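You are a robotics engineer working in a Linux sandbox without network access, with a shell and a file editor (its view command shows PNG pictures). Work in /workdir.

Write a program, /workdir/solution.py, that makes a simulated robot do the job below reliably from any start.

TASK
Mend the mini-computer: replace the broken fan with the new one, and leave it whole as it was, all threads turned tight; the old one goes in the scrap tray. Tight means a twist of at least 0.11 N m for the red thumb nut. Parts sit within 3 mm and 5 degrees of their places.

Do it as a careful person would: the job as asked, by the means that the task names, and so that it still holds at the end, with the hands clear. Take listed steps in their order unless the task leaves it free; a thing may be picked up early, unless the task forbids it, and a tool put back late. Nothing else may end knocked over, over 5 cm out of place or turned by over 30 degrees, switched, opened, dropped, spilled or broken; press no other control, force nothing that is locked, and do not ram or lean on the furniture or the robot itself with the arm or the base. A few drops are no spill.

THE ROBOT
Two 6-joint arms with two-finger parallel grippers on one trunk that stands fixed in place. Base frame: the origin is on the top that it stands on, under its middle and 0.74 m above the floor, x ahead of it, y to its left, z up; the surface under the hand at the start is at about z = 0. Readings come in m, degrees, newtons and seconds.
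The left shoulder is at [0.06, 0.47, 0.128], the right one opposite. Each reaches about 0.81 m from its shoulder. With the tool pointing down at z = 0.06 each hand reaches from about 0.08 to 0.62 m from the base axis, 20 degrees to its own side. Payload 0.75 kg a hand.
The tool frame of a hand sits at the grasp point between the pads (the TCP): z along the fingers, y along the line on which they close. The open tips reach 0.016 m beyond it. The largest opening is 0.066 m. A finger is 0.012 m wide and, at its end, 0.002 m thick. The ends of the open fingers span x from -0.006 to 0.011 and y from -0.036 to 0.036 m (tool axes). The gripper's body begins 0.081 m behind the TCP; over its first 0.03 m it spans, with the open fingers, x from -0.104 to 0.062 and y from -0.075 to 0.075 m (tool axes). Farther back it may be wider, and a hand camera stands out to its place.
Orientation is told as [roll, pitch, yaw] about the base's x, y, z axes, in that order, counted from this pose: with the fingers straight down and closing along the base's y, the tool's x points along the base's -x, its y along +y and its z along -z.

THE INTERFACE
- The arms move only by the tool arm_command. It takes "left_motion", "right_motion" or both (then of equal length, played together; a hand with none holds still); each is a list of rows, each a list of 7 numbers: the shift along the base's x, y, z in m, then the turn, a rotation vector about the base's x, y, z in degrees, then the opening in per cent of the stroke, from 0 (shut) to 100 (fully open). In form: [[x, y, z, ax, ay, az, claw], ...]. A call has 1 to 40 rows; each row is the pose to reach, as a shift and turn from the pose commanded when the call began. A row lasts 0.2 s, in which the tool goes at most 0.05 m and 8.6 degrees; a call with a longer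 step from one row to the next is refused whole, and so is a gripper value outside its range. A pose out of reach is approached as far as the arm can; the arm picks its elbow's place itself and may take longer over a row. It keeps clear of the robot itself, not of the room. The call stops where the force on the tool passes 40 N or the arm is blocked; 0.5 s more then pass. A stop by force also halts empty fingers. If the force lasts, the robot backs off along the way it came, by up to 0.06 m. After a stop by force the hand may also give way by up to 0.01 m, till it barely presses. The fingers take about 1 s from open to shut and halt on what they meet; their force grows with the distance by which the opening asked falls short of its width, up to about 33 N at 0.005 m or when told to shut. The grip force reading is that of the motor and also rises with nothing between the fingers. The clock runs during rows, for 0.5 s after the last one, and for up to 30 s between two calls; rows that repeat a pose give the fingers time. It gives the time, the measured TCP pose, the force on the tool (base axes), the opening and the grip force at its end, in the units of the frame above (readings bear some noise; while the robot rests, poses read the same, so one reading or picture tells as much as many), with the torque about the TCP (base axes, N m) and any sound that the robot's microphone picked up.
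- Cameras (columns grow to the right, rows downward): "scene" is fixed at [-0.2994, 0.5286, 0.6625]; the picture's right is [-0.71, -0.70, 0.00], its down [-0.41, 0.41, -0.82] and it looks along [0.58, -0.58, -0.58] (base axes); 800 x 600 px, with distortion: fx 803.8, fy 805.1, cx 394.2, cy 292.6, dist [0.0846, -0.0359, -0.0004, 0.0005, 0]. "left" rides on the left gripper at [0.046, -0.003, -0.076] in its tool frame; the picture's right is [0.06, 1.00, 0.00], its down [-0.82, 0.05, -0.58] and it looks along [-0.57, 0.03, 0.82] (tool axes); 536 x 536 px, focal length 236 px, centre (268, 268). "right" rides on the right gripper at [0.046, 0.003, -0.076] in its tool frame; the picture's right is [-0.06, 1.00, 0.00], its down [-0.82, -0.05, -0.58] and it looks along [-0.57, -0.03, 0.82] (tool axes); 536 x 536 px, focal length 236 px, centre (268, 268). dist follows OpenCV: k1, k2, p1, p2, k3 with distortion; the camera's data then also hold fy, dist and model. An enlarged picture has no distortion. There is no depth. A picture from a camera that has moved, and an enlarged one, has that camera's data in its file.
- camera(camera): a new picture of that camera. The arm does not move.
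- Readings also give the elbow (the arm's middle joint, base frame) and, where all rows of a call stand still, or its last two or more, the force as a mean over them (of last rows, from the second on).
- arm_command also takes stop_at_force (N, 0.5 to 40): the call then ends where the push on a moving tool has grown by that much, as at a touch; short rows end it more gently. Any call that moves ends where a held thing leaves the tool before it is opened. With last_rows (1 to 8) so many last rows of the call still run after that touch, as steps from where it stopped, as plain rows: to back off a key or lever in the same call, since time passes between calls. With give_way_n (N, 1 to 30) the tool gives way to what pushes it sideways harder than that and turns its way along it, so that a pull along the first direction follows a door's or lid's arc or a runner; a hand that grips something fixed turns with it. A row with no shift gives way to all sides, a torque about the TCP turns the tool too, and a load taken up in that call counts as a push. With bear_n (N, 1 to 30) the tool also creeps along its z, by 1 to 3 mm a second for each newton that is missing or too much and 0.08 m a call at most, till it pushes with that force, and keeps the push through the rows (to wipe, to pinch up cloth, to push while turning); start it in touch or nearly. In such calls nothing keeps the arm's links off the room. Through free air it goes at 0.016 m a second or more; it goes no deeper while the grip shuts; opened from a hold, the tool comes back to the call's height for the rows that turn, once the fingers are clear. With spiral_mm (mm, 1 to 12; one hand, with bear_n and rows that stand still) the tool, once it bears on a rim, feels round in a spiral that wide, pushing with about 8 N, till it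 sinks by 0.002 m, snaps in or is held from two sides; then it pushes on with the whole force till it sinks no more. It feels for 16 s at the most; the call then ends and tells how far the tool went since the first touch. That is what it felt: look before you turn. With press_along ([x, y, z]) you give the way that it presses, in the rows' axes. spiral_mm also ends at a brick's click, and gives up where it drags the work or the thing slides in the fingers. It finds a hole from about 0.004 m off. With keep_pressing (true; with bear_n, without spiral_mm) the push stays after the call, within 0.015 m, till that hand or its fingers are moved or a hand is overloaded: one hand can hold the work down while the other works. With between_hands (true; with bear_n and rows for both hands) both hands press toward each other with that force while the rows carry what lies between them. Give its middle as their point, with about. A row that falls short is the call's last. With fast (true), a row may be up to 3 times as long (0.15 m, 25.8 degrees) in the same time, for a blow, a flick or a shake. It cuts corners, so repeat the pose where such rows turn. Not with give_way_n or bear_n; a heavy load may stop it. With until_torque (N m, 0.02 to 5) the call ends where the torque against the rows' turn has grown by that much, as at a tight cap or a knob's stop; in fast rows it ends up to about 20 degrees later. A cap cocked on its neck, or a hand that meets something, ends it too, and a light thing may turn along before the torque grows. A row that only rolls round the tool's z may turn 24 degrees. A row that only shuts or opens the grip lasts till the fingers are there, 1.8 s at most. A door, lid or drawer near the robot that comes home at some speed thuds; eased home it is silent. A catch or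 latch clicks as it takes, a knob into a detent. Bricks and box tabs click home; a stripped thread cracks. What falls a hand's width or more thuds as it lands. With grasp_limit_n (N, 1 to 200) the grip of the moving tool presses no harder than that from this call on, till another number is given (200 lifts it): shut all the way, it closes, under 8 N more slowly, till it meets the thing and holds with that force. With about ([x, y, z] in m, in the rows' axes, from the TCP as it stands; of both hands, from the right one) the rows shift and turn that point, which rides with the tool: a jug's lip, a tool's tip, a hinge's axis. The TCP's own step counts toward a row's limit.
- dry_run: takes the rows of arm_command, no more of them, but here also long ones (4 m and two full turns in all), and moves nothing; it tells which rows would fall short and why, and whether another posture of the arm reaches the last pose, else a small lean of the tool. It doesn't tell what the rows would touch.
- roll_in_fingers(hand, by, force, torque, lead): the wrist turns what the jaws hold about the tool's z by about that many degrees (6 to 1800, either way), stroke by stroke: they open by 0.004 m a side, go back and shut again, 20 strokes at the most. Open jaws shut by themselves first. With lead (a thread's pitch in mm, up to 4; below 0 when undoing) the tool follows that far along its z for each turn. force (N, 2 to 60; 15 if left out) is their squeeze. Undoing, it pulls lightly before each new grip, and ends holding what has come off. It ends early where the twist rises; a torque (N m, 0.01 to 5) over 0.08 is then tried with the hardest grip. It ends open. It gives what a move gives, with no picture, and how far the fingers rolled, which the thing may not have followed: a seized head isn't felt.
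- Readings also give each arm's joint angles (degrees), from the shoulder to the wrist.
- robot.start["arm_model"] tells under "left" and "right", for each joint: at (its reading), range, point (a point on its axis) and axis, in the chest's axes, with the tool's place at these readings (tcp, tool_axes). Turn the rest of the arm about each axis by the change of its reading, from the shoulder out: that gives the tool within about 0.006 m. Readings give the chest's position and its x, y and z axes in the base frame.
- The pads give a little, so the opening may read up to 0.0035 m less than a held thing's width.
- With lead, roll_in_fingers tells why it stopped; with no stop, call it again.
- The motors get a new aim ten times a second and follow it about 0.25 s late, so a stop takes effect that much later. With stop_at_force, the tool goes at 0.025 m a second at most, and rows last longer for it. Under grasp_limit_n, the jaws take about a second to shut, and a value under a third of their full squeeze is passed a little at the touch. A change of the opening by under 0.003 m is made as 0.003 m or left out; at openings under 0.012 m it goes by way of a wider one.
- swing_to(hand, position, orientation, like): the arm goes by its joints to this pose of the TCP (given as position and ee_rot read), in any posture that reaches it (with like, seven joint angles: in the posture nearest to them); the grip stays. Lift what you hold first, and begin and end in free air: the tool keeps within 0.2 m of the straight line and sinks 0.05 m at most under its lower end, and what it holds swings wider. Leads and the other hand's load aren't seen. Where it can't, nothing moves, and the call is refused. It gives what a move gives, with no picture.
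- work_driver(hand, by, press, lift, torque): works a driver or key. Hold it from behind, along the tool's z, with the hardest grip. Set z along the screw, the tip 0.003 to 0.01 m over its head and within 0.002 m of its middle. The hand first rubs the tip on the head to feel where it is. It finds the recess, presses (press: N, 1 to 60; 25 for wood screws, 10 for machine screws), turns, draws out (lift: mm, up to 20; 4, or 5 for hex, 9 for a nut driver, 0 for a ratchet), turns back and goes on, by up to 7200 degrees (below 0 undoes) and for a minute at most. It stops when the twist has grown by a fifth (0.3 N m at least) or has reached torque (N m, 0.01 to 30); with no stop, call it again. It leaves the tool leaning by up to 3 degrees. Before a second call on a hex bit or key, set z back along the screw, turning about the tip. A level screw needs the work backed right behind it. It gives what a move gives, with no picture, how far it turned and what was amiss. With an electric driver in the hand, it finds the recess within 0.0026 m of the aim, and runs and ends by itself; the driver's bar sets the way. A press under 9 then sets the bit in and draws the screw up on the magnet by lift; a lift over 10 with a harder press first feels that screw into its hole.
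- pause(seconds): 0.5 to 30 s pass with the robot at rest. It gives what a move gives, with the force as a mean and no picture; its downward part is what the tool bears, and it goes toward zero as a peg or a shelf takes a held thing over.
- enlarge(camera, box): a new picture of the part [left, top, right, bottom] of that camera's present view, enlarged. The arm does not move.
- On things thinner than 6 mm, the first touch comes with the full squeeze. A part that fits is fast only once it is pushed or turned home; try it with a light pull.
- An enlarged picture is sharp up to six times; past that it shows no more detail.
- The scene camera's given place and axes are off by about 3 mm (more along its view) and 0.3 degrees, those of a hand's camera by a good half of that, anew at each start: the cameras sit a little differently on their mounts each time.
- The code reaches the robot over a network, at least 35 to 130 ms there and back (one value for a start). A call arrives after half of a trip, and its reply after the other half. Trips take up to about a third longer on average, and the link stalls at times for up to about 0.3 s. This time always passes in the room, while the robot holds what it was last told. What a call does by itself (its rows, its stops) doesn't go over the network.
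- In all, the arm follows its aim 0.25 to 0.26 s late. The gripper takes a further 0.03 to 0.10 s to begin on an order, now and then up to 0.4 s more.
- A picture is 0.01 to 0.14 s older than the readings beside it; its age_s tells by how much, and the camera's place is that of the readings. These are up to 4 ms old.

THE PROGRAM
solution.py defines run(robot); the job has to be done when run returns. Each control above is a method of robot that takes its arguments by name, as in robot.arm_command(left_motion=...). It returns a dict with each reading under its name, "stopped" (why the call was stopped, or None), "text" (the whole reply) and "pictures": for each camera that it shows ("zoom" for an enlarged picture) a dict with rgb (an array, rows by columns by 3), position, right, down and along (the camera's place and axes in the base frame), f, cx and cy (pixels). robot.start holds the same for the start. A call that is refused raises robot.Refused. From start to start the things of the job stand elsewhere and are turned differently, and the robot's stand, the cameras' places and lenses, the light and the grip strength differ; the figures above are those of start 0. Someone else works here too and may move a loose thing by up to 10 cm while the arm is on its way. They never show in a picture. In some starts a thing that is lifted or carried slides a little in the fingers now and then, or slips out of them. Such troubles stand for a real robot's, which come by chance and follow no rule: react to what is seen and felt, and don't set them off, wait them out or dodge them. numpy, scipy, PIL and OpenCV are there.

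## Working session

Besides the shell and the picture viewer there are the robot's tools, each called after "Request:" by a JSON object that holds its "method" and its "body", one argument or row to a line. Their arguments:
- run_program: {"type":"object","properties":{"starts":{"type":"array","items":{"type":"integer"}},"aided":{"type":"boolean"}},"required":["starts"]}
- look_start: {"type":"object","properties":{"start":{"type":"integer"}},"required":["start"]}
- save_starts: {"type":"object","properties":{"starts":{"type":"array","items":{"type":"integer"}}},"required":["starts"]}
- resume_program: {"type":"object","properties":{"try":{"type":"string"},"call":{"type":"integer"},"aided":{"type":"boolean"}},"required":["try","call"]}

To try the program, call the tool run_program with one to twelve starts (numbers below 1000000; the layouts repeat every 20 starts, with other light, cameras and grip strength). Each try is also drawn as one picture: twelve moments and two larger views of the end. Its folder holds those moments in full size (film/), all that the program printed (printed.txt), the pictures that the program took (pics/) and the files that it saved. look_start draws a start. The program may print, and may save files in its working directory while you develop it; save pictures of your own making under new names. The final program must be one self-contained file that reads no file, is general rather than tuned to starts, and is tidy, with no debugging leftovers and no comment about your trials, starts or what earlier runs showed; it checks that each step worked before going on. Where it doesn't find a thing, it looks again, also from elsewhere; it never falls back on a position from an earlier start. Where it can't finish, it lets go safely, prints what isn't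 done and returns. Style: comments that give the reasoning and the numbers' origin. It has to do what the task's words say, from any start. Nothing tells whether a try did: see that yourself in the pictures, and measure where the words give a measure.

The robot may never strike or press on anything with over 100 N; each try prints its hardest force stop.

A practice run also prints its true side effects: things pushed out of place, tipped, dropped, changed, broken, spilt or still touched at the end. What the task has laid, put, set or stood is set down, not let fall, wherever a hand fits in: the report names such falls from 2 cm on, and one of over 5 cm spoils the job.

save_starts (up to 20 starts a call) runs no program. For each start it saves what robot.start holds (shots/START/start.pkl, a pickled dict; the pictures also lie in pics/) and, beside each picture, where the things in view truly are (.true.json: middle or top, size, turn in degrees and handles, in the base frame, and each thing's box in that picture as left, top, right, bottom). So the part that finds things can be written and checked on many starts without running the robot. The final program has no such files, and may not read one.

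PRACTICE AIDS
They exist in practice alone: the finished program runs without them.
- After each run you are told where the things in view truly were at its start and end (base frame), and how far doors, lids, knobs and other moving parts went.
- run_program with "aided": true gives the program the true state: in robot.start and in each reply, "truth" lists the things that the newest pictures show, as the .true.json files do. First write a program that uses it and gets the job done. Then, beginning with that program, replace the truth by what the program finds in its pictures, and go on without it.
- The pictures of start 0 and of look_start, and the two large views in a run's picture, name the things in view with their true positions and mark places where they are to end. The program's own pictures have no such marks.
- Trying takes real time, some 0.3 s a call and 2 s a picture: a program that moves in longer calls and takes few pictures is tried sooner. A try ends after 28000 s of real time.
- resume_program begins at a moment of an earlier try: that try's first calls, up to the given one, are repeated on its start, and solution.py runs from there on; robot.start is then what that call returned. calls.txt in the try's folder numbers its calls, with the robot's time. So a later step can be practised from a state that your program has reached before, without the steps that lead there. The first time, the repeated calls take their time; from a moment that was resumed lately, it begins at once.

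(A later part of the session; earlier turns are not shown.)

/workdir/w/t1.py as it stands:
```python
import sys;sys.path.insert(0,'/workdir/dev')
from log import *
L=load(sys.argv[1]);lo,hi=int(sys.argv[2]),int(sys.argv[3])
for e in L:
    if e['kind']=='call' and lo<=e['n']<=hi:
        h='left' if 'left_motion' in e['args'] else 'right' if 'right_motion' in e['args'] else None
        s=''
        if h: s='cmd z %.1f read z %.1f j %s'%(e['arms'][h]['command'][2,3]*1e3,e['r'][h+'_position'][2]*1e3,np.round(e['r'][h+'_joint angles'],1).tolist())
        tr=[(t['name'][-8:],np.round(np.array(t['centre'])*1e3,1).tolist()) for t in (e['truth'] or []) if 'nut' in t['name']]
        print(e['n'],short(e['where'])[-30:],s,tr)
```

```bash
cd /workdir; export OMP_NUM_THREADS=1 OPENBLAS_NUM_THREADS=1; python3 dev/log.py 028_start211 345 385 | cut -c1-200;  python3 w/t1.py 028_start211 350 366 | cut -c1-220
```

```text
345 t469 screw/turn_nut/shut_on/set_fingers r 1 (383.4 -32.1 66.7 y-19.7 t0.9) F [3, 5, 2] Tz -0.01 w16.8   
346 t472 remove/unscrew/turn_nut/roll r 7 (384.0 -32.2 67.1 y139.7 t0.9) F [0, 0, 0] Tz -0.05 w16.8   
347 t474 move/unscrew/turn_back/set_fingers r 1 (383.2 -32.3 67.0 y139.8 t0.9) F [2, 3, 1] Tz -0.02 w29.8   
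348 t476 remove/unscrew/turn_back/roll r 7 (383.5 -32.3 68.8 y-19.7 t0.9) F [-1, -2, 0] Tz 0.02 w29.8   
   349 fit#568 remove/unscrew/centre_on NUT (383.2 -32.7 49.3 y59.5 t0.0) d [-0.8, -0.3, -0.3, 0.0, 0.0, 0.0] m0.81 s1.00
350 t478 screw/turn_nut/shut_on/set_fingers r 1 (383.6 -32.2 67.7 y-19.8 t0.8) F [3, 5, 4] Tz 0.02 w16.0   
351 t480 remove/unscrew/turn_nut/roll r 7 (383.0 -32.4 67.9 y139.8 t0.9) F [-3, -5, -1] Tz 0.01 w15.6   
352 t481 move/unscrew/turn_back/set_fingers r 1 (383.0 -32.3 68.2 y139.9 t0.9) F [2, 2, 0] Tz 0.00 w29.6   
353 t483 remove/unscrew/turn_back/roll r 7 (383.6 -32.0 68.1 y-19.4 t1.0) F [1, 2, 0] Tz 0.01 w29.6   
   354 fit#574 remove/unscrew/centre_on NUT (383.2 -32.7 49.7 y59.5 t0.0) d [0.0, 0.0, -0.3, -0.0, 0.0, 0.0] m0.87 s1.00
355 t485 screw/turn_nut/shut_on/set_fingers r 1 (383.8 -32.3 69.8 y-19.9 t1.0) F [-3, -3, 0] Tz -0.02 w16.8   
356 t487 remove/unscrew/turn_nut/roll r 7 (383.3 -31.6 68.8 y139.7 t1.0) F [2, 2, 3] Tz -0.04 w16.8   
357 t488 move/unscrew/turn_back/set_fingers r 1 (383.5 -32.1 68.9 y140.0 t0.9) F [-2, -1, -1] Tz 0.00 w29.8   
358 t490 remove/unscrew/turn_back/roll r 7 (383.7 -33.3 67.9 y-19.5 t0.9) F [-4, -5, 0] Tz 0.00 w29.8   
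   359 fit#580 remove/unscrew/centre_on NUT (383.8 -32.0 49.4 y59.5 t0.0) d [0.6, 0.7, -0.6, 0.0, 0.0, 0.0] m0.87 s1.00
360 t492 remove/unscrew/centre_on/settle r 1 (385.1 -31.3 78.6 y-20.0 t0.9) F [0, -1, -2] Tz -0.01 w29.8   
361 t492 remove/unscrew/centre_on/settle r 1 (384.0 -32.2 69.3 y-19.9 t0.8) F [1, 1, 2] Tz -0.02 w29.8   
362 t493 screw/turn_nut/shut_on/set_fingers r 1 (383.7 -32.2 67.5 y-20.0 t0.7) F [-2, -2, 2] Tz -0.02 w16.4   
363 t496 remove/unscrew/turn_nut/roll r 7 (396.4 -42.1 66.1 y137.7 t1.5) F [1, 3, 1] Tz 0.00 w0.0 stopped in row 7 (right hand): the held thing left the tool; the commanded pose is now the measured on
   363 MISHAP remove/unscrew/turn_nut/roll ('the right arm was stopped (stopped in row 7 (right hand): the held thing left the tool; the commanded pose is now the measured one)',)
364 t497 recover/empty_hand/let_go/relax r 1 (396.4 -42.1 66.1 y137.7 t1.5) F [2, 2, 1] Tz 0.02 w0.0   
365 t498 over/empty_hand/let_go/set_fingers r 1 (396.2 -42.0 66.1 y137.4 t1.4) F [2, 3, 0] Tz -0.02 w16.0   
366 t499 recover/empty_hand/let_go r 4 (395.9 -41.7 92.3 y137.3 t1.3) F [1, 0, -3] Tz 0.00 w16.0   
367 t501 _s/survey/go_home/travel r 4 (393.9 -42.0 192.7 y137.0 t3.2) F [1, 1, -2] Tz 0.00 w16.0   
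368 t502 survey/go_home/travel/get_in_step r swing_to (393.5 -42.0 196.8 y137.0 t3.5) F [-2, -2, -1] Tz -0.05 w16.0   
369 t503 _s/survey/go_home/travel r 5 (356.9 -90.9 194.2 y137.6 t1.2) F [5, 8, 2] Tz 0.00 w16.0   
370 t510 _s/survey/go_home/travel r 28 (296.9 -423.5 254.6 y-0.2 t0.6) F [4, 2, 2] Tz 0.00 w16.0   
377 t513 come_over_nut/approach/set_fingers r 1 (295.8 -423.8 254.8 y-0.3 t0.6) F [3, 2, 2] Tz 0.01 w36.0   
378 t516 _over_nut/approach/overlook/travel r 13 (311.4 -56.9 182.4 y-19.5 t0.9) F [-4, -7, -2] Tz 0.02 w36.0   
379 t518 _over_nut/approach/overlook/travel r 5 (343.9 -5.5 187.6 y-20.6 t2.7) F [-5, -10, -4] Tz 0.00 w36.0   
380 t519 _over_nut/approach/overlook/travel r 2 (342.6 -5.9 148.5 y-20.3 t0.9) F [2, 2, 2] Tz 0.01 w36.0   
   381 fit#616 nut/approach/overlook/look LID (367.6 50.1 41.9 y59.6 t0.0) d [4.3, 2.7, -0.1, 0.0, -0.0, 0.1] m0.97 s0.80
382 t520 ove/unscrew/come_over_nut/approach r 3 (390.4 -31.1 90.1 y-20.2 t1.0) F [0, 1, 2] Tz -0.02 w36.0   
   383 fit#620 ome_over_nut/approach/look NUT (387.6 -29.1 50.6 y59.6 t0.0) d [-0.7, 0.3, 0.6, 0.0, 0.0, -0.0] m0.74 s1.00
384 t522 emove/unscrew/come_over_nut/settle r 1 (387.7 -28.8 82.3 y-19.8 t0.9) F [-1, -2, 0] Tz 0.01 w36.0   
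385 t523 remove/unscrew/come_over_nut r 2 (388.2 -28.2 69.3 y-19.8 t0.8) F [1, 2, 1] Tz 0.04 w36.0   
350 w/turn_nut/shut_on/set_fingers cmd z 79.5 read z 67.7 j [53.8, 42.6, 0.0, 55.3, -0.8, 82.0, 73.6] [('humb nut', [265.0, 212.0, 7.0]), ('humb nut', [383.0, -32.0, 57.0])]
351 remove/unscrew/turn_nut/roll cmd z 79.5 read z 67.9 j [53.9, 42.6, 0.0, 55.2, -1.0, 82.2, -85.7] [('humb nut', [265.0, 212.0, 7.0]), ('humb nut', [383.0, -33.0, 57.0])]
352 /unscrew/turn_back/set_fingers cmd z 79.5 read z 68.2 j [53.9, 42.6, 0.0, 55.2, -1.0, 82.2, -85.8] [('humb nut', [265.0, 212.0, 7.0]), ('humb nut', [383.0, -33.0, 57.0])]
353 remove/unscrew/turn_back/roll cmd z 79.5 read z 68.1 j [53.9, 42.6, 0.0, 55.2, -1.0, 82.1, 73.4] [('humb nut', [265.0, 212.0, 7.0]), ('humb nut', [383.0, -33.0, 57.0])]
354 remove/unscrew/centre_on/view  [('humb nut', [265.0, 212.0, 7.0]), ('humb nut', [383.0, -33.0, 57.0])]
355 w/turn_nut/shut_on/set_fingers cmd z 79.5 read z 69.8 j [53.9, 42.6, 0.0, 54.9, -1.0, 82.5, 73.8] [('humb nut', [265.0, 212.0, 7.0]), ('humb nut', [383.0, -32.0, 58.0])]
356 remove/unscrew/turn_nut/roll cmd z 79.5 read z 68.8 j [54.0, 42.5, 0.0, 55.2, -1.0, 82.1, -85.7] [('humb nut', [265.0, 212.0, 7.0]), ('humb nut', [383.0, -32.0, 57.0])]
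357 /unscrew/turn_back/set_fingers cmd z 79.5 read z 68.9 j [53.9, 42.5, 0.0, 55.2, -0.9, 82.2, -86.1] [('humb nut', [265.0, 212.0, 7.0]), ('humb nut', [383.0, -32.0, 57.0])]
358 remove/unscrew/turn_back/roll cmd z 79.5 read z 67.9 j [53.8, 42.5, 0.0, 55.4, -0.9, 82.2, 73.3] [('humb nut', [265.0, 212.0, 7.0]), ('humb nut', [383.0, -32.0, 57.0])]
359 remove/unscrew/centre_on/view  [('humb nut', [265.0, 212.0, 7.0]), ('humb nut', [383.0, -32.0, 57.0])]
360 emove/unscrew/centre_on/settle cmd z 79.5 read z 78.6 j [53.8, 42.5, 0.0, 53.3, -0.9, 83.9, 73.8] [('humb nut', [265.0, 212.0, 7.0]), ('humb nut', [383.0, -32.0, 57.0])]
361 emove/unscrew/centre_on/settle cmd z 99.7 read z 69.3 j [53.8, 42.5, 0.0, 55.1, -0.8, 82.2, 73.8] [('humb nut', [265.0, 212.0, 7.0]), ('humb nut', [383.0, -32.0, 57.0])]
362 w/turn_nut/shut_on/set_fingers cmd z 71.7 read z 67.5 j [53.8, 42.7, 0.0, 55.2, -0.7, 82.2, 73.8] [('humb nut', [265.0, 212.0, 7.0]), ('humb nut', [383.0, -32.0, 57.0])]
363 remove/unscrew/turn_nut/roll cmd z 71.7 read z 66.1 j [52.4, 42.6, 0.0, 55.5, -1.6, 81.8, -85.1] [('humb nut', [265.0, 212.0, 7.0]), ('humb nut', [387.0, -29.0, 57.0])]
364 ecover/empty_hand/let_go/relax cmd z 79.2 read z 66.1 j [52.4, 42.6, 0.0, 55.5, -1.5, 81.8, -85.1] [('humb nut', [265.0, 212.0, 7.0]), ('humb nut', [387.0, -29.0, 57.0])]
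365 /empty_hand/let_go/set_fingers cmd z 79.2 read z 66.1 j [52.4, 42.6, 0.0, 55.5, -1.5, 81.8, -84.9] [('humb nut', [265.0, 212.0, 7.0]), ('humb nut', [387.0, -29.0, 57.0])]
366 recover/empty_hand/let_go cmd z 79.2 read z 92.3 j [52.4, 42.1, 0.0, 51.4, -1.4, 86.6, -84.9] [('humb nut', [265.0, 212.0, 7.0]), ('humb nut', [387.0, -29.0, 57.0])]
```

```bash
cd /workdir; export OMP_NUM_THREADS=1 OPENBLAS_NUM_THREADS=1; python3 dev/log.py 028_start211 1060 1112 | cut -c1-200;  python3 w/t1.py 028_start211 1075 1108 | cut -c1-220
```

```text
1060 t1394 screw_on/fetch/take/lift r 3 (265.7 -185.5 27.6 y14.6 t0.0) F [0, 0, -4] Tz 0.00 w15.6   
1061 t1396 screw_on/fetch/take/lift r 2 (265.5 -185.9 38.1 y14.6 t0.0) F [0, 0, -3] Tz -0.02 w15.6   
   1062 fit#1932 ake/lift/view/inspect_load NUT (266.6 -185.7 15.8 y14.7 t0.3) d [1.7, 0.4, -1.5, -0.0, 0.2, 0.0] m0.81 s0.81
1063 t1397 screw_on/enter/travel r 2 (266.9 -187.6 93.1 y14.4 t0.0) F [1, 1, -3] Tz -0.04 w15.6   
1064 t1400 screw_on/enter/travel r 10 (385.6 -29.1 95.6 y-28.6 t1.2) F [-6, -9, -2] Tz 0.02 w15.6   
   1065 fit#1938 ter/look/view/inspect_load NUT (387.1 -30.2 74.9 y-28.5 t0.6) d [0.5, -0.4, -1.0, 0.1, 0.3, -0.0] m0.82 s0.81
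   1065 fit#1939 screw_on/enter/look LID (364.7 51.3 41.2 y61.3 t0.4) d [-0.2, -0.3, -0.8, -0.1, 0.4, 0.1] m0.99 s0.40
   1066 fit#1941 aim/look/view/inspect_load NUT (387.5 -30.4 75.2 y-28.5 t0.3) d [0.3, -0.2, -0.5, -0.1, 0.1, 0.0] m0.80 s0.85
   1066 fit#1942 screw_on/enter/aim/look LID (365.0 51.2 41.9 y61.3 t0.1) d [-0.1, -0.1, -0.1, -0.0, 0.1, 0.1] m0.99 s0.40
1067 t1402 screw_on/enter/aim/settle r 1 (387.6 -27.6 100.5 y-29.1 t1.3) F [-5, -7, -1] Tz 0.02 w15.6   
1068 t1403 screw_on/enter/aim/settle r 1 (386.7 -26.0 96.7 y-28.9 t1.3) F [-1, 0, 1] Tz -0.04 w15.6   
   1069 fit#1948 nter/aim/view/inspect_load NUT (388.8 -27.2 76.7 y-28.8 t0.9) d [0.1, -0.0, 0.3, -0.4, -0.7, -0.0] m0.91 s0.94
   1069 fit#1949 screw_on/enter/aim STUD (388.5 -26.9 45.0 y61.3 t0.0) d [0.5, 0.7, 0.0, 0.0, -0.0, 0.0] m0.94 s0.71
1070 t1404 screw_on/enter r 2 (388.2 -23.6 82.3 y-28.8 t0.8) F [0, 1, 2] Tz -0.01 w15.6   
1071 t1405 screw_on/enter/settle r 1 (387.2 -24.1 77.4 y-28.9 t0.2) F [4, 7, 0] Tz 0.00 w15.6   
1072 t1406 screw_on/enter/settle r 1 (385.6 -26.3 77.4 y-28.5 t0.6) F [0, 2, -3] Tz -0.01 w15.6   
1073 t1407 screw_on/enter/settle r 1 (388.4 -25.4 77.6 y-28.9 t0.7) F [8, 9, 0] Tz 0.00 w15.6   
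1074 t1408 screw_on/enter/settle r 1 (388.2 -23.6 83.4 y-28.7 t0.5) F [1, 2, -2] Tz -0.02 w15.6   
1075 t1409 screw_on/enter/settle r 1 (387.6 -24.5 76.4 y-28.8 t0.5) F [6, 7, -1] Tz -0.01 w15.6   
1076 t1410 screw_on/enter/settle r 1 (387.3 -24.9 82.5 y-28.8 t0.4) F [1, 1, -3] Tz -0.04 w15.6   
1077 t1410 screw_on/enter/settle r 1 (387.4 -24.9 76.4 y-28.8 t0.4) F [3, 4, 1] Tz -0.03 w15.6   
1078 t1411 screw_on/enter/settle r 1 (387.5 -24.4 84.9 y-28.8 t0.4) F [0, -1, -2] Tz 0.02 w15.6   
1079 t1412 screw_on/enter/settle r 1 (387.5 -25.1 73.9 y-28.8 t0.5) F [-1, -2, 4] Tz 0.00 w15.6   
1080 t1413 screw_on/enter/settle r 1 (386.9 -26.2 80.7 y-28.9 t0.4) F [0, 1, -2] Tz 0.02 w15.6   
1081 t1414 screw_on/enter/settle r 1 (387.1 -24.4 74.6 y-28.7 t0.3) F [-2, -2, 1] Tz 0.01 w15.6   
1082 t1415 screw_on/enter/lower r 1 (387.0 -24.6 73.9 y-29.1 t0.4) F [-1, 0, -3] Tz -0.01 w15.6   
1083 t1416 screw_on/enter/lower r 1 (387.4 -24.1 73.7 y-28.6 t0.6) F [6, 10, 3] Tz 0.01 w15.6   
   1084 fit#1979 eat/look/view/inspect_load NUT (389.7 -25.3 52.9 y-28.5 t0.4) d [0.4, -0.2, -0.8, -0.1, 0.2, 0.0] m0.84 s0.83
   1084 fit#1980 nter/height_over_seat/look LID (365.1 51.5 42.1 y61.4 t0.1) d [-0.4, -0.3, 0.1, 0.0, -0.1, 0.1] m1.00 s0.29
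1085 t1418 screw_on/enter r 3 (387.1 -25.5 80.1 y-28.7 t0.7) F [1, 1, -3] Tz 0.02 w15.6   
   1086 fit#1984 aim/look/view/inspect_load NUT (389.6 -27.0 58.8 y-28.6 t0.1) d [0.2, -0.1, -0.4, -0.0, 0.1, -0.0] m0.81 s0.86
   1086 fit#1985 screw_on/enter/aim/look LID (365.1 51.6 42.2 y61.3 t0.0) d [0.1, 0.1, 0.2, 0.0, 0.0, -0.1] m1.00 s0.31
1087 t1420 screw_on/enter/aim/settle r 3 (385.5 -25.6 106.3 y-28.7 t0.7) F [0, 0, -3] Tz 0.06 w15.6   
1088 t1421 screw_on/enter/aim/settle r 1 (384.5 -24.4 99.1 y-28.9 t0.5) F [1, 3, 2] Tz 0.04 w15.6   
   1089 fit#1991 nter/aim/view/inspect_load NUT (386.7 -25.7 78.2 y-28.8 t0.5) d [-0.2, 0.1, 0.7, -0.4, -0.6, -0.0] m0.91 s0.95
   1089 fit#1992 screw_on/enter/aim STUD (387.6 -27.2 45.0 y61.3 t0.0) d [-0.6, -0.1, -0.0, 0.0, -0.0, -0.0] m1.00 s0.50
1090 t1422 screw_on/enter r 2 (382.8 -26.2 78.3 y-28.9 t0.1) F [4, 3, 1] Tz -0.01 w15.6   
1091 t1423 screw_on/enter/settle r 1 (385.1 -26.5 83.5 y-29.1 t0.4) F [-5, -7, -1] Tz 0.00 w15.6   
1092 t1424 screw_on/enter/settle r 1 (385.2 -26.7 77.0 y-28.8 t0.3) F [1, 2, 2] Tz -0.02 w15.6   
1093 t1425 screw_on/enter/settle r 1 (385.3 -26.4 83.0 y-28.8 t0.2) F [-6, -7, -1] Tz 0.01 w15.6   
1094 t1426 screw_on/enter/settle r 1 (385.5 -26.5 76.6 y-29.1 t0.1) F [-2, -1, 1] Tz 0.03 w15.6   
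1095 t1427 screw_on/enter/lower r 1 (385.3 -25.5 73.9 y-28.6 t0.4) F [0, 1, 2] Tz 0.00 w15.6   
1096 t1428 screw_on/enter/lower r 1 (385.7 -25.8 70.7 y-28.8 t0.2) F [-1, 0, 4] Tz 0.03 w15.6   
1097 t1429 screw_on/enter/lower r 1 (385.7 -25.9 70.8 y-28.9 t0.2) F [-2, -3, -6] Tz 0.02 w15.6   
   1098 fit#2010 eat/look/view/inspect_load NUT (388.0 -27.3 49.3 y-28.8 t0.3) d [0.3, -0.1, -0.6, -0.1, 0.2, -0.0] m0.82 s0.85
   1098 fit#2011 nter/height_over_seat/look LID (365.1 51.8 42.1 y61.5 t0.0) d [0.6, 0.2, 0.1, 0.0, -0.0, 0.3] m1.00 s0.28
1099 t1430 screw_on/let_go/relax r 1 (386.4 -25.0 74.6 y-29.0 t0.4) F [-5, -7, -2] Tz -0.02 w15.6   
1100 t1432 screw_on/let_go/set_fingers r 1 (386.4 -24.5 74.9 y-29.0 t0.5) F [1, 1, 0] Tz 0.02 w31.6   
1101 t1433 screw_on/let_go r 3 (388.1 -24.0 106.3 y-29.0 t0.6) F [0, 0, -4] Tz 0.00 w31.6   
1102 t1435 come_over_nut/approach/set_fingers r 1 (388.1 -24.1 107.3 y-29.0 t0.6) F [1, 0, -2] Tz 0.01 w35.6   
1103 t1440 _over_nut/approach/overlook/travel r 23 (331.6 2.9 151.6 y133.0 t0.6) F [1, 0, -3] Tz -0.03 w35.6   
1104 t1441 _over_nut/approach/overlook/travel r 1 (329.0 4.3 155.2 y140.0 t0.9) F [5, 9, 2] Tz 0.01 w35.6   
   1105 fit#2022 nut/approach/overlook/look LID (363.9 51.1 41.5 y61.3 t0.4) d [-1.3, -0.6, -0.5, 0.1, 0.4, -0.2] m0.98 s0.82
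1106 t1443 screw_on/come_over_nut/approach r 4 (386.8 -28.8 86.2 y139.8 t0.4) F [1, 2, 2] Tz -0.01 w35.6   
   1107 fit#2026 ome_over_nut/approach/look NUT (396.0 -18.3 50.5 y61.3 t0.0) d [8.4, 9.5, 0.5, -0.0, -0.0, -0.0] m0.40 s0.80
   1107 fit#2027 ome_over_nut/approach/look NUT (396.0 -15.5 50.5 y61.3 t0.0) d [8.4, 12.3, 0.5, -0.0, -0.0, 0.0] m0.41 s0.67
   1108 fit#2029 roach/look/give_up_on/look LID (365.2 53.2 45.2 y61.5 t0.3) d [0.5, 2.3, 3.2, 0.3, -0.1, 0.2] m0.99 s0.50
   1108 MISHAP screw_on/come_over_nut/approach/look/give_up_on/__init__ ("the thumb nut isn't where it was",)
1109 t1446 recover/empty_hand/let_go/relax r 1 (386.4 -28.9 83.7 y139.7 t0.7) F [1, 2, -1] Tz 0.04 w35.6   
1110 t1448 recover/empty_hand/let_go r 3 (386.4 -28.7 112.7 y139.7 t0.8) F [-4, -5, -3] Tz 0.02 w35.6   
1111 t1449 _s/survey/go_home/travel r 3 (386.2 -29.8 195.4 y139.9 t4.2) F [1, 0, -3] Tz 0.01 w35.6   
1112 t1451 _s/survey/go_home/travel r 5 (346.4 -82.5 194.1 y139.6 t0.4) F [6, 7, 2] Tz 0.02 w35.6   
1075 screw_on/enter/settle cmd z 107.7 read z 76.4 j [53.8, 44.6, 0.0, 49.9, -0.3, 85.2, 82.6] [('humb nut', [339.0, 130.0, 52.0]), ('humb nut', [389.0, -25.0, 63.0])]
1076 screw_on/enter/settle cmd z 95.7 read z 82.5 j [53.8, 44.5, 0.0, 48.9, -0.3, 86.6, 82.6] [('humb nut', [339.0, 130.0, 52.0]), ('humb nut', [389.0, -26.0, 69.0])]
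1077 screw_on/enter/settle cmd z 106.9 read z 76.4 j [53.8, 44.5, 0.0, 50.1, -0.3, 85.2, 82.6] [('humb nut', [339.0, 130.0, 52.0]), ('humb nut', [389.0, -26.0, 63.0])]
1078 screw_on/enter/settle cmd z 87.2 read z 84.9 j [53.8, 44.5, 0.0, 48.5, -0.3, 86.8, 82.6] [('humb nut', [339.0, 130.0, 52.0]), ('humb nut', [389.0, -25.0, 71.0])]
1079 screw_on/enter/settle cmd z 106.5 read z 73.9 j [53.8, 44.7, 0.0, 50.2, -0.4, 85.1, 82.6] [('humb nut', [339.0, 130.0, 52.0]), ('humb nut', [389.0, -27.0, 60.0])]
1080 screw_on/enter/settle cmd z 78.2 read z 80.7 j [53.8, 44.5, 0.0, 49.3, -0.4, 86.4, 82.6] [('humb nut', [339.0, 130.0, 52.0]), ('humb nut', [388.0, -27.0, 67.0])]
1081 screw_on/enter/settle cmd z 106.2 read z 74.6 j [53.8, 44.9, 0.0, 49.8, -0.3, 85.4, 82.5] [('humb nut', [339.0, 130.0, 52.0]), ('humb nut', [389.0, -26.0, 61.0])]
1082 screw_on/enter/lower cmd z 79.7 read z 73.9 j [53.9, 44.9, 0.0, 49.8, -0.4, 85.5, 83.0] [('humb nut', [339.0, 130.0, 52.0]), ('humb nut', [388.0, -26.0, 60.0])]
1083 screw_on/enter/lower cmd z 93.0 read z 73.7 j [53.9, 44.6, 0.0, 50.5, -0.4, 84.5, 82.5] [('humb nut', [339.0, 130.0, 52.0]), ('humb nut', [389.0, -25.0, 60.0])]
1084 ter/height_over_seat/look/view  [('humb nut', [339.0, 130.0, 52.0]), ('humb nut', [389.0, -25.0, 60.0])]
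1085 screw_on/enter cmd z 90.0 read z 80.1 j [53.9, 44.2, 0.0, 50.0, -0.6, 85.5, 82.5] [('humb nut', [339.0, 130.0, 52.0]), ('humb nut', [389.0, -27.0, 66.0])]
1086 enter/aim/look/view  [('humb nut', [339.0, 130.0, 52.0]), ('humb nut', [388.0, -26.0, 66.0])]
1087 screw_on/enter/aim/settle cmd z 105.7 read z 106.3 j [54.0, 43.6, 0.0, 46.0, -0.6, 90.1, 82.7] [('humb nut', [339.0, 130.0, 52.0]), ('humb nut', [387.0, -26.0, 92.0])]
1088 screw_on/enter/aim/settle cmd z 131.2 read z 99.1 j [54.0, 43.6, 0.0, 47.4, -0.3, 88.6, 82.9] [('humb nut', [339.0, 130.0, 52.0]), ('humb nut', [386.0, -26.0, 85.0])]
1089 screw_on/enter/aim/view  [('humb nut', [339.0, 130.0, 52.0]), ('humb nut', [386.0, -26.0, 84.0])]
1090 screw_on/enter cmd z 105.0 read z 78.3 j [53.9, 43.6, 0.0, 51.4, 0.1, 85.0, 82.8] [('humb nut', [339.0, 130.0, 52.0]), ('humb nut', [384.0, -27.0, 65.0])]
1091 screw_on/enter/settle cmd z 87.5 read z 83.5 j [53.6, 43.6, 0.0, 50.3, 0.4, 85.9, 82.6] [('humb nut', [339.0, 130.0, 52.0]), ('humb nut', [386.0, -27.0, 70.0])]
1092 screw_on/enter/settle cmd z 91.9 read z 77.0 j [53.6, 43.8, 0.0, 51.3, 0.3, 84.8, 82.4] [('humb nut', [339.0, 130.0, 52.0]), ('humb nut', [387.0, -28.0, 63.0])]
1093 screw_on/enter/settle cmd z 81.0 read z 83.0 j [53.7, 43.8, 0.0, 50.2, 0.2, 86.0, 82.4] [('humb nut', [339.0, 130.0, 52.0]), ('humb nut', [387.0, -27.0, 69.0])]
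1094 screw_on/enter/settle cmd z 90.6 read z 76.6 j [53.7, 44.0, 0.0, 51.0, 0.1, 84.9, 82.7] [('humb nut', [339.0, 130.0, 52.0]), ('humb nut', [387.0, -27.0, 63.0])]
1095 screw_on/enter/lower cmd z 80.2 read z 73.9 j [53.7, 44.0, 0.0, 51.5, 0.4, 84.2, 82.2] [('humb nut', [339.0, 130.0, 52.0]), ('humb nut', [387.0, -26.0, 60.0])]
1096 screw_on/enter/lower cmd z 77.0 read z 70.7 j [53.6, 44.3, 0.0, 51.6, 0.3, 84.1, 82.4] [('humb nut', [339.0, 130.0, 52.0]), ('humb nut', [387.0, -27.0, 57.0])]
1097 screw_on/enter/lower cmd z 74.0 read z 70.8 j [53.7, 44.3, 0.0, 51.6, 0.3, 84.1, 82.5] [('humb nut', [339.0, 130.0, 52.0]), ('humb nut', [387.0, -27.0, 57.0])]
1098 ter/height_over_seat/look/view  [('humb nut', [339.0, 130.0, 52.0]), ('humb nut', [387.0, -27.0, 57.0])]
1099 screw_on/let_go/relax cmd z 86.8 read z 74.6 j [53.6, 44.3, 0.0, 50.8, 0.3, 84.6, 82.5] [('humb nut', [339.0, 130.0, 52.0]), ('humb nut', [388.0, -26.0, 61.0])]
1100 screw_on/let_go/set_fingers cmd z 84.8 read z 74.9 j [53.6, 44.3, 0.0, 50.8, 0.4, 84.5, 82.5] [('humb nut', [339.0, 130.0, 52.0]), ('humb nut', [392.0, -17.0, 54.0])]
1101 screw_on/let_go cmd z 84.8 read z 106.3 j [53.5, 44.3, 0.0, 44.8, 0.5, 90.5, 82.5] [('humb nut', [339.0, 130.0, 52.0]), ('humb nut', [393.0, -16.0, 53.0])]
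1102 _over_nut/approach/set_fingers cmd z 128.9 read z 107.3 j [53.5, 44.2, 0.0, 44.7, 0.5, 90.6, 82.5] [('humb nut', [339.0, 130.0, 52.0]), ('humb nut', [393.0, -16.0, 53.0])]
1103 r_nut/approach/overlook/travel cmd z 128.9 read z 151.6 j [60.4, 43.0, 0.0, 38.5, -0.6, 98.3, -72.8] [('humb nut', [339.0, 130.0, 52.0]), ('humb nut', [393.0, -16.0, 53.0])]
1104 r_nut/approach/overlook/travel cmd z 173.2 read z 155.2 j [60.7, 42.6, 0.0, 38.5, -0.7, 98.4, -79.4] [('humb nut', [339.0, 130.0, 52.0]), ('humb nut', [393.0, -16.0, 53.0])]
1105 approach/overlook/look/view  [('humb nut', [339.0, 130.0, 52.0]), ('humb nut', [393.0, -16.0, 53.0])]
1106 crew_on/come_over_nut/approach cmd z 175.0 read z 86.2 j [53.6, 43.7, 0.0, 49.7, -0.4, 86.8, -86.2] [('humb nut', [339.0, 130.0, 52.0]), ('humb nut', [393.0, -16.0, 53.0])]
1107 me_over_nut/approach/look/view  [('humb nut', [339.0, 130.0, 52.0]), ('humb nut', [393.0, -16.0, 53.0])]
1108 look/give_up_on/look/view  [('humb nut', [339.0, 130.0, 52.0]), ('humb nut', [393.0, -16.0, 53.0])]
```

```bash
cd /workdir; export OMP_NUM_THREADS=1 OPENBLAS_NUM_THREADS=1; python3 dev/log.py 028_start211 1112 1200 | cut -c1-190;  python3 w/t1.py 028_start211 1170 1200 | cut -c1-220
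```

```text
1112 t1451 _s/survey/go_home/travel r 5 (346.4 -82.5 194.1 y139.6 t0.4) F [6, 7, 2] Tz 0.02 w35.6   
1113 t1457 _s/survey/go_home/travel r 28 (297.2 -423.8 258.2 y0.0 t0.9) F [4, 1, 2] Tz 0.00 w35.6   
1117 t1459 _s/survey/hunt/set_fingers r 1 (296.9 -423.9 257.9 y-0.1 t0.9) F [-1, 1, 1] Tz 0.02 w65.6   
1118 t1462 _s/survey/hunt/travel r 11 (309.8 -117.2 183.7 y50.2 t1.5) F [-3, -5, -2] Tz -0.01 w65.6   
1119 t1463 _s/survey/hunt/travel r 1 (312.7 -117.6 189.8 y49.8 t0.1) F [4, 7, 2] Tz 0.03 w65.6   
1120 t1464 _s/survey/hunt/travel r 1 (310.4 -117.7 159.1 y49.9 t0.1) F [-1, -2, 0] Tz -0.02 w65.6   
   1121 fit#2052 _s/survey/hunt/level LID (369.9 51.7 44.1 y61.5 t0.7) d [4.8, -1.3, 2.1, 0.2, -0.7, -0.0] m0.77 s0.77
   1122 fit#2054 _s/survey/hunt/ASKEW STANDING_NUT (393.2 -20.1 52.5 y61.7 t0.6) d [4.8, 5.6, 22.5, -0.4, 0.5, 61.7] m0.47 s1.00
   1122 fit#2055 _s/survey/hunt/ASKEW FLIPPED_NUT (393.7 -19.8 67.9 y-81.0 t4.0) d [5.3, 5.9, 37.9, -151.1, -92.1, -4.0] m0.54 s1.00
   1122 fit#2056 _s/survey/hunt/ASKEW LYING_NUT (390.0 -26.9 60.3 y154.7 t86.8) d [1.6, -1.2, 30.3, 26.0, 116.7, 110.4] m0.76 s1.00
   1122 NOTE _s/survey/hunt/<genexpr> support STANDING_NUT_SHAPE tilt 1 [0.69]
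   1122 NOTE _s/survey/hunt/<genexpr> support LYING_NUT_SHAPE tilt 93 [1.09]
1123 t1485 _s/survey/hunt/travel r 15 (463.1 -117.9 159.3 y140.0 t0.1) F [-4, -4, -1] Tz 0.04 w65.6   
   1124 fit#2062 _s/survey/hunt/level LID (365.6 54.1 37.9 y61.3 t0.6) d [-2.9, 2.7, -4.1, -0.5, 0.3, -0.2] m0.90 s0.88
   1125 fit#2064 _s/survey/hunt/ASKEW STANDING_NUT (395.3 -12.1 45.9 y57.0 t2.6) d [6.9, 13.6, 15.9, 1.7, -2.1, 57.0] m0.52 s1.00
   1125 fit#2065 _s/survey/hunt/ASKEW FLIPPED_NUT (394.5 -11.5 61.4 y93.5 t1.0) d [6.1, 14.1, 31.4, 152.8, 93.8, 1.1] m0.46 s1.00
   1125 fit#2066 _s/survey/hunt/ASKEW LYING_NUT (395.3 -24.6 60.3 y154.1 t87.8) d [6.9, 1.0, 30.3, 25.1, 110.6, 114.8] m0.97 s1.00
   1125 NOTE _s/survey/hunt/<genexpr> support STANDING_NUT_SHAPE tilt 1 [0.71 0.69]
   1125 NOTE _s/survey/hunt/<genexpr> support LYING_NUT_SHAPE tilt 90 [1.21 1.09]
   1125 NOTE _s/survey/hunt/<genexpr> support LYING_NUT_SHAPE tilt 88 [1.38 1.09]
1126 t1509 _s/survey/hunt/travel r 27 (301.6 6.6 160.8 y-21.7 t0.1) F [0, -2, -3] Tz 0.01 w65.6   
1127 t1510 _s/survey/hunt/travel r 3 (281.2 16.3 160.6 y-39.9 t0.3) F [2, 2, 0] Tz -0.01 w65.6   
   1128 fit#2074 _s/survey/hunt/level LID (365.3 48.4 42.4 y61.4 t0.3) d [-1.0, -6.7, 0.4, -0.1, -0.3, 0.1] m0.91 s0.56
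   1129 fit#2076 _s/survey/hunt/ASKEW STANDING_NUT (397.9 -20.2 39.5 y58.8 t1.5) d [9.5, 5.4, 9.5, -0.8, 1.3, 58.8] m0.44 s1.00
   1129 fit#2077 _s/survey/hunt/ASKEW FLIPPED_NUT (421.6 -33.1 26.9 y1.4 t1.8) d [33.2, -7.4, -3.1, -157.4, -83.5, 0.0] m0.48 s1.00
   1129 fit#2078 _s/survey/hunt/ASKEW LYING_NUT (389.9 -25.3 53.8 y159.2 t87.0) d [1.5, 0.4, 23.8, 20.2, 112.7, 118.7] m0.90 s1.00
   1129 NOTE _s/survey/hunt/<genexpr> support STANDING_NUT_SHAPE tilt 1 [0.71 0.69 0.56]
   1129 NOTE _s/survey/hunt/<genexpr> support LYING_NUT_SHAPE tilt 90 [1.21 1.09 1.07]
   1129 NOTE _s/survey/hunt/<genexpr> support LYING_NUT_SHAPE tilt 88 [1.38 1.26 1.09]
   1129 NOTE _s/survey/hunt/<genexpr> support LYING_NUT_SHAPE tilt 88 [1.4  1.31 1.03]
1130 t1532 _s/survey/go_home/travel r 2 (281.7 16.6 190.3 y-40.0 t0.3) F [-4, -10, -3] Tz -0.01 w65.6   
1131 t1533 _s/survey/go_home/travel r 5 (259.2 -33.8 191.0 y-39.9 t0.3) F [4, 8, 2] Tz 0.02 w65.6   
1132 t1537 _s/survey/go_home/travel r 14 (298.0 -419.6 258.8 y-0.2 t1.1) F [4, 2, 2] Tz 0.01 w65.6   
   1135 NOTE screw_on/fetch/make_ready/put_aside choose thumb nut sq0 -> 3.57 left (0.3 s)
1136 t1540 take/grip/approach/set_fingers l 1 (293.0 427.2 251.3 y0.4 t3.6) F [-1, 1, -3] Tz -0.04 w28.6   
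1137 t1545 take/grip/approach/travel l 23 (346.5 86.7 184.4 y-116.2 t29.5) F [-4, 4, -1] Tz -0.06 w28.6   
1138 t1547 take/grip/approach/travel l 5 (408.3 9.5 107.6 y-115.9 t29.4) F [-6, 6, -1] Tz -0.09 w28.6   
   1139 fit#2101 take/grip/approach/look STANDING_NUT (384.3 -26.0 44.7 y154.6 t86.7) d [-7.5, 2.1, -12.2, 0.9, -0.5, 0.1] m0.56 s1.00
   1139 fit#2102 roach/look/<genexpr>/ASKEW STANDING_NUT (387.7 -18.9 36.8 y-3.2 t2.0) d [-4.1, 9.1, -20.0, -1.7, -1.0, -3.2] m0.55 s1.00
   1139 fit#2103 roach/look/<genexpr>/ASKEW FLIPPED_NUT (388.7 -17.5 54.2 y-94.0 t4.8) d [-3.1, 10.6, -2.7, 176.6, -2.2, -5.4] m0.68 s1.00
   1139 fit#2104 roach/look/<genexpr>/ASKEW LYING_NUT (390.0 -23.8 47.5 y-168.7 t88.5) d [-1.8, 4.2, -9.3, 11.9, -119.7, -122.8] m0.52 s1.00
   1139 MISHAP screw_on/fetch/make_ready/put_aside/take/grip/approach ("the left hand can't get at the thumb nut",)
1140 t1559 recover/empty_hand/let_go/relax l 1 (409.3 8.2 107.8 y-116.0 t29.5) F [-2, 2, -1] Tz 0.08 w28.6   
1141 t1560 recover/empty_hand/let_go l 3 (418.2 21.4 126.9 y-115.7 t29.4) F [1, 0, -4] Tz 0.09 w28.6   
1142 t1562 _s/survey/go_home/travel l 4 (357.6 93.9 198.1 y-116.4 t29.6) F [6, -6, 1] Tz -0.04 w28.6   
1143 t1567 _s/survey/go_home/travel l 23 (296.6 422.6 251.6 y-0.0 t3.7) F [5, -2, 2] Tz -0.04 w28.6   
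   1149 NOTE screw_on/fetch/make_ready/put_aside choose thumb nut sq0 -> 12.69 right (5.7 s)
1150 t1576 take/grip/approach/set_fingers r 1 (294.8 -420.8 257.6 y0.2 t1.1) F [-1, -1, -1] Tz 0.00 w29.6   
1151 t1582 take/grip/approach/travel r 12 (339.5 -84.3 186.4 y44.0 t24.0) F [-3, -5, -1] Tz -0.02 w29.6   
1152 t1583 take/grip/approach/travel r 3 (372.2 -34.6 190.1 y43.8 t25.4) F [-4, -5, -2] Tz 0.02 w29.6   
1153 t1585 take/grip/approach/travel r 3 (371.5 -34.4 109.3 y43.3 t25.7) F [1, 0, 2] Tz -0.02 w29.6   
   1154 fit#2131 take/grip/approach/look STANDING_NUT (392.1 -15.4 62.9 y-78.1 t4.6) d [3.5, 2.0, 8.7, -0.4, -0.6, -1.3] m0.51 s1.00
   1154 fit#2132 roach/look/<genexpr>/ASKEW STANDING_NUT (391.2 -16.5 47.6 y-1.6 t1.1) d [2.5, 0.9, -6.6, 1.1, 0.2, -1.6] m0.42 s1.00
   1154 fit#2133 roach/look/<genexpr>/ASKEW FLIPPED_NUT (390.2 -16.8 64.1 y-174.1 t3.2) d [1.5, 0.7, 10.0, -179.6, -8.0, -5.1] m0.48 s1.00
   1154 fit#2134 roach/look/<genexpr>/ASKEW LYING_NUT (390.2 -21.6 53.1 y157.2 t87.4) d [1.5, -4.1, -1.0, 23.8, 117.6, 112.3] m0.68 s1.00
   1154 MISHAP screw_on/fetch/make_ready/put_aside/take/grip/approach ("the right hand can't get at the thumb nut",)
1155 t1595 recover/empty_hand/let_go/relax r 1 (370.7 -35.2 105.8 y43.3 t25.4) F [0, -1, -1] Tz 0.03 w29.6   
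1156 t1597 recover/empty_hand/let_go r 3 (363.2 -44.4 129.0 y43.5 t25.1) F [4, 5, -1] Tz -0.01 w29.6   
1157 t1598 _s/survey/go_home/travel r 3 (364.6 -44.2 191.5 y43.4 t25.2) F [0, 2, -2] Tz 0.00 w29.6   
1158 t1599 _s/survey/go_home/travel r 2 (339.5 -77.5 196.2 y43.3 t25.7) F [3, 5, 1] Tz -0.01 w29.6   
1159 t1602 _s/survey/go_home/travel r 12 (297.9 -425.5 257.4 y-0.1 t1.2) F [4, 0, 2] Tz -0.02 w29.6   
   1165 NOTE screw_on/fetch/make_ready/put_aside choose thumb nut sq0 -> 3.62 left (0.5 s)
1166 t1606 take/grip/approach/set_fingers l 1 (293.8 424.3 251.1 y0.1 t3.7) F [1, 0, 0] Tz 0.01 w28.6   
1167 t1612 take/grip/approach/travel l 22 (353.6 88.5 175.5 y-113.2 t34.4) F [-5, 4, -1] Tz -0.07 w28.6   
1168 t1613 take/grip/approach/travel l 4 (408.6 22.4 101.0 y-113.8 t34.3) F [-6, 5, 0] Tz -0.09 w28.6   
   1169 fit#2161 take/grip/approach/look STANDING_NUT (381.4 -28.6 42.1 y156.2 t87.8) d [-8.8, -7.0, -11.1, 0.4, -0.2, -0.9] m0.58 s1.00
   1169 fit#2162 roach/look/<genexpr>/ASKEW STANDING_NUT (385.7 -18.9 35.6 y-0.9 t0.6) d [-4.4, 2.6, -17.6, 0.6, -0.1, -0.9] m0.56 s1.00
   1169 fit#2163 roach/look/<genexpr>/ASKEW FLIPPED_NUT (385.4 -19.5 50.7 y69.2 t0.9) d [-4.7, 2.1, -2.5, 179.2, -3.0, 0.8] m0.56 s1.00
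   1169 fit#2164 roach/look/<genexpr>/ASKEW LYING_NUT (380.6 -29.5 40.7 y153.7 t87.5) d [-9.5, -7.9, -12.4, 26.0, 109.9, 114.9] m0.65 s1.00
1170 t1623 put_aside/take/grip/approach l 2 (389.5 -8.2 68.5 y-117.2 t29.3) F [-5, 6, 1] Tz -0.09 w28.6   
   1171 fit#2168 take/grip/approach/look STANDING_NUT (383.1 -27.9 43.6 y151.7 t86.3) d [2.5, 1.6, 2.9, 1.0, -0.5, -2.1] m0.58 s1.00
   1171 fit#2169 roach/look/<genexpr>/ASKEW STANDING_NUT (388.5 -17.9 38.4 y5.1 t1.8) d [7.9, 11.5, -2.3, 0.7, -1.6, 5.1] m0.49 s1.00
   1171 fit#2170 roach/look/<genexpr>/ASKEW FLIPPED_NUT (388.0 -18.8 53.2 y-100.2 t2.2) d [7.4, 10.6, 12.5, 178.4, 8.5, -2.6] m0.54 s1.00
   1171 fit#2171 roach/look/<genexpr>/ASKEW LYING_NUT (391.2 -13.0 44.9 y-28.1 t85.0) d [10.5, 16.5, 4.2, 92.8, -23.3, -21.3] m0.63 s1.00
1172 t1633 take/grip/approach/travel l 2 (391.0 -8.0 127.0 y-117.1 t29.5) F [0, 0, -4] Tz 0.04 w28.6   
1173 t1638 take/grip/approach/travel l 21 (394.9 -87.0 165.0 y57.3 t71.4) F [0, 6, 1] Tz -0.10 w28.6   
1174 t1639 take/grip/approach/travel l 3 (337.7 -38.6 125.2 y75.6 t61.9) F [0, 3, 1] Tz -0.13 w28.6   
1175 t1640 take/grip/approach/travel l 2 (335.9 -32.6 77.8 y75.5 t62.3) F [0, -1, 4] Tz 0.18 w28.4   
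   1176 fit#2180 take/grip/approach/look STANDING_NUT (390.4 -14.3 45.3 y-29.2 t85.0) d [-0.8, -1.3, 0.4, 0.0, -0.0, -1.1] m0.08 s1.00
   1176 fit#2181 roach/look/<genexpr>/ASKEW STANDING_NUT (416.1 -3.1 43.7 y-0.5 t1.4) d [24.9, 9.8, -1.2, 1.2, 0.7, -0.5] m0.33 s0.93
   1176 fit#2182 roach/look/<genexpr>/ASKEW FLIPPED_NUT (403.9 -8.3 65.3 y107.3 t1.4) d [12.7, 4.6, 20.4, -179.2, 3.1, 1.7] m0.26 s0.73
   1176 fit#2183 roach/look/<genexpr>/ASKEW LYING_NUT (386.5 -27.9 62.6 y153.8 t89.1) d [-4.7, -15.0, 17.7, 26.5, 113.7, 111.9] m0.79 s0.85
1177 t1654 take/grip/approach/travel l 4 (334.3 -30.5 186.0 y75.4 t62.3) F [-1, -1, -3] Tz -0.12 w28.6   
1178 t1660 take/grip/approach/travel l 27 (288.3 -73.6 389.5 y-156.7 t67.1) F [8, -11, 1] Tz -0.13 w28.6   
1179 t1662 take/grip/approach/travel l 10 (412.8 18.7 186.5 y-118.2 t45.3) F [10, -7, 2] Tz -0.11 w28.6   
1180 t1664 take/grip/approach/travel l 3 (411.3 18.1 104.9 y-118.4 t45.2) F [1, 0, 3] Tz -0.09 w28.6   
   1181 fit#2192 take/grip/approach/look STANDING_NUT (390.8 -13.0 70.9 y158.1 t89.1) d [4.3, 14.9, 8.3, -0.0, 0.0, 4.3] m0.26 s1.00
   1181 fit#2193 roach/look/<genexpr>/ASKEW STANDING_NUT (354.3 -74.6 42.3 y2.0 t5.1) d [-32.2, -46.7, -20.3, 2.6, 4.4, 2.0] m0.45 s1.00
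   1181 fit#2194 roach/look/<genexpr>/ASKEW FLIPPED_NUT (405.6 -3.4 81.9 y-165.1 t1.7) d [19.2, 24.6, 19.3, 179.6, -8.2, -2.6] m0.40 s1.00
   1181 fit#2195 roach/look/<genexpr>/ASKEW LYING_NUT (394.8 10.2 76.0 y34.7 t86.7) d [8.3, 38.2, 13.5, 90.2, 28.3, 26.6] m0.37 s1.00
   1181 MISHAP screw_on/fetch/make_ready/put_aside/take/grip/approach/look/give_up_on/__init__ ("the thumb nut isn't where it was",)
1182 t1675 recover/empty_hand/let_go/relax l 1 (411.1 17.8 104.2 y-118.6 t45.2) F [-4, 3, -2] Tz 0.12 w28.6   
1183 t1676 recover/empty_hand/let_go l 3 (423.5 39.3 122.9 y-118.6 t44.9) F [1, -2, -4] Tz 0.15 w28.6   
   1183 MISHAP recover/_s/survey/go_home/travel/safe_height/solve_leaning ("a pose is out of the left arm's reach",)
   1183 MISHAP recover/_s/survey/go_home/travel/safe_height/solve_leaning ("a pose is out of the left arm's reach",)
   1183 MISHAP recover/_s/survey/go_home/travel/safe_height/solve_leaning ("a pose is out of the left arm's reach",)
   1183 MISHAP recover/_s/survey/go_home/travel/safe_height/solve_leaning ("a pose is out of the left arm's reach",)
   1183 MISHAP recover/_s/survey/go_home/travel/safe_height/solve_leaning ("a pose is out of the left arm's reach",)
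   1183 MISHAP recover/_s/survey/go_home/travel/safe_height/solve_leaning ("a pose is out of the left arm's reach",)
   1183 MISHAP recover/_s/survey/go_home/travel/safe_height/solve_leaning ("a pose is out of the left arm's reach",)
   1183 MISHAP recover/_s/survey/go_home/travel/safe_height/solve_leaning ("a pose is out of the left arm's reach",)
   1183 MISHAP withdraw/go_home/travel/safe_height/solve_leaning ("a pose is out of the left arm's reach",)
1170 put_aside/take/grip/approach cmd z 110.3 read z 68.5 j [46.6, 41.1, 0.0, 62.8, 29.2, 66.0, -80.3] [('humb nut', [339.0, 130.0, 52.0]), ('humb nut', [393.0, -16.0, 53.0])]
1171 grip/approach/look/view  [('humb nut', [339.0, 130.0, 52.0]), ('humb nut', [393.0, -16.0, 53.0])]
1172 take/grip/approach/travel cmd z 76.4 read z 127.0 j [46.4, 39.0, 0.0, 55.4, 27.7, 74.5, -75.6] [('humb nut', [339.0, 130.0, 52.0]), ('humb nut', [393.0, -16.0, 53.0])]
1173 take/grip/approach/travel cmd z 152.1 read z 165.0 j [75.1, 51.4, 0.0, 46.1, 107.3, -71.6, -28.7] [('humb nut', [339.0, 130.0, 52.0]), ('humb nut', [393.0, -16.0, 53.0])]
1174 take/grip/approach/travel cmd z 174.9 read z 125.2 j [79.0, 53.2, 0.0, 44.7, 118.8, -92.1, -22.1] [('humb nut', [339.0, 130.0, 52.0]), ('humb nut', [393.0, -16.0, 53.0])]
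1175 take/grip/approach/travel cmd z 133.7 read z 77.8 j [79.0, 55.1, 0.0, 50.5, 118.6, -89.2, -15.8] [('humb nut', [339.0, 130.0, 52.0]), ('humb nut', [393.0, -16.0, 53.0])]
1176 grip/approach/look/view  [('humb nut', [339.0, 130.0, 52.0]), ('humb nut', [393.0, -16.0, 53.0])]
1177 take/grip/approach/travel cmd z 82.4 read z 186.0 j [79.1, 49.7, 0.0, 39.9, 117.9, -97.1, -30.0] [('humb nut', [339.0, 130.0, 52.0]), ('humb nut', [393.0, -16.0, 53.0])]
1178 take/grip/approach/travel cmd z 213.6 read z 389.5 j [49.2, 39.4, 0.0, 52.5, -66.7, -83.7, 60.0] [('humb nut', [339.0, 130.0, 52.0]), ('humb nut', [393.0, -16.0, 53.0])]
1179 take/grip/approach/travel cmd z 412.0 read z 186.5 j [38.1, 35.2, 0.0, 57.1, -135.4, -78.3, 94.1] [('humb nut', [339.0, 130.0, 52.0]), ('humb nut', [393.0, -16.0, 53.0])]
1180 take/grip/approach/travel cmd z 206.5 read z 104.9 j [38.3, 38.1, 0.0, 67.7, -132.5, -68.8, 83.8] [('humb nut', [339.0, 130.0, 52.0]), ('humb nut', [393.0, -16.0, 53.0])]
1181 grip/approach/look/view  [('humb nut', [339.0, 130.0, 52.0]), ('humb nut', [393.0, -16.0, 53.0])]
1182 ecover/empty_hand/let_go/relax cmd z 110.6 read z 104.2 j [38.3, 38.3, 0.0, 67.5, -132.6, -69.1, 83.8] [('humb nut', [339.0, 130.0, 52.0]), ('humb nut', [393.0, -16.0, 53.0])]
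1183 recover/empty_hand/let_go cmd z 121.6 read z 122.9 j [35.7, 36.6, 0.0, 66.6, -133.6, -72.7, 84.2] [('humb nut', [339.0, 130.0, 52.0]), ('humb nut', [393.0, -16.0, 53.0])]
```

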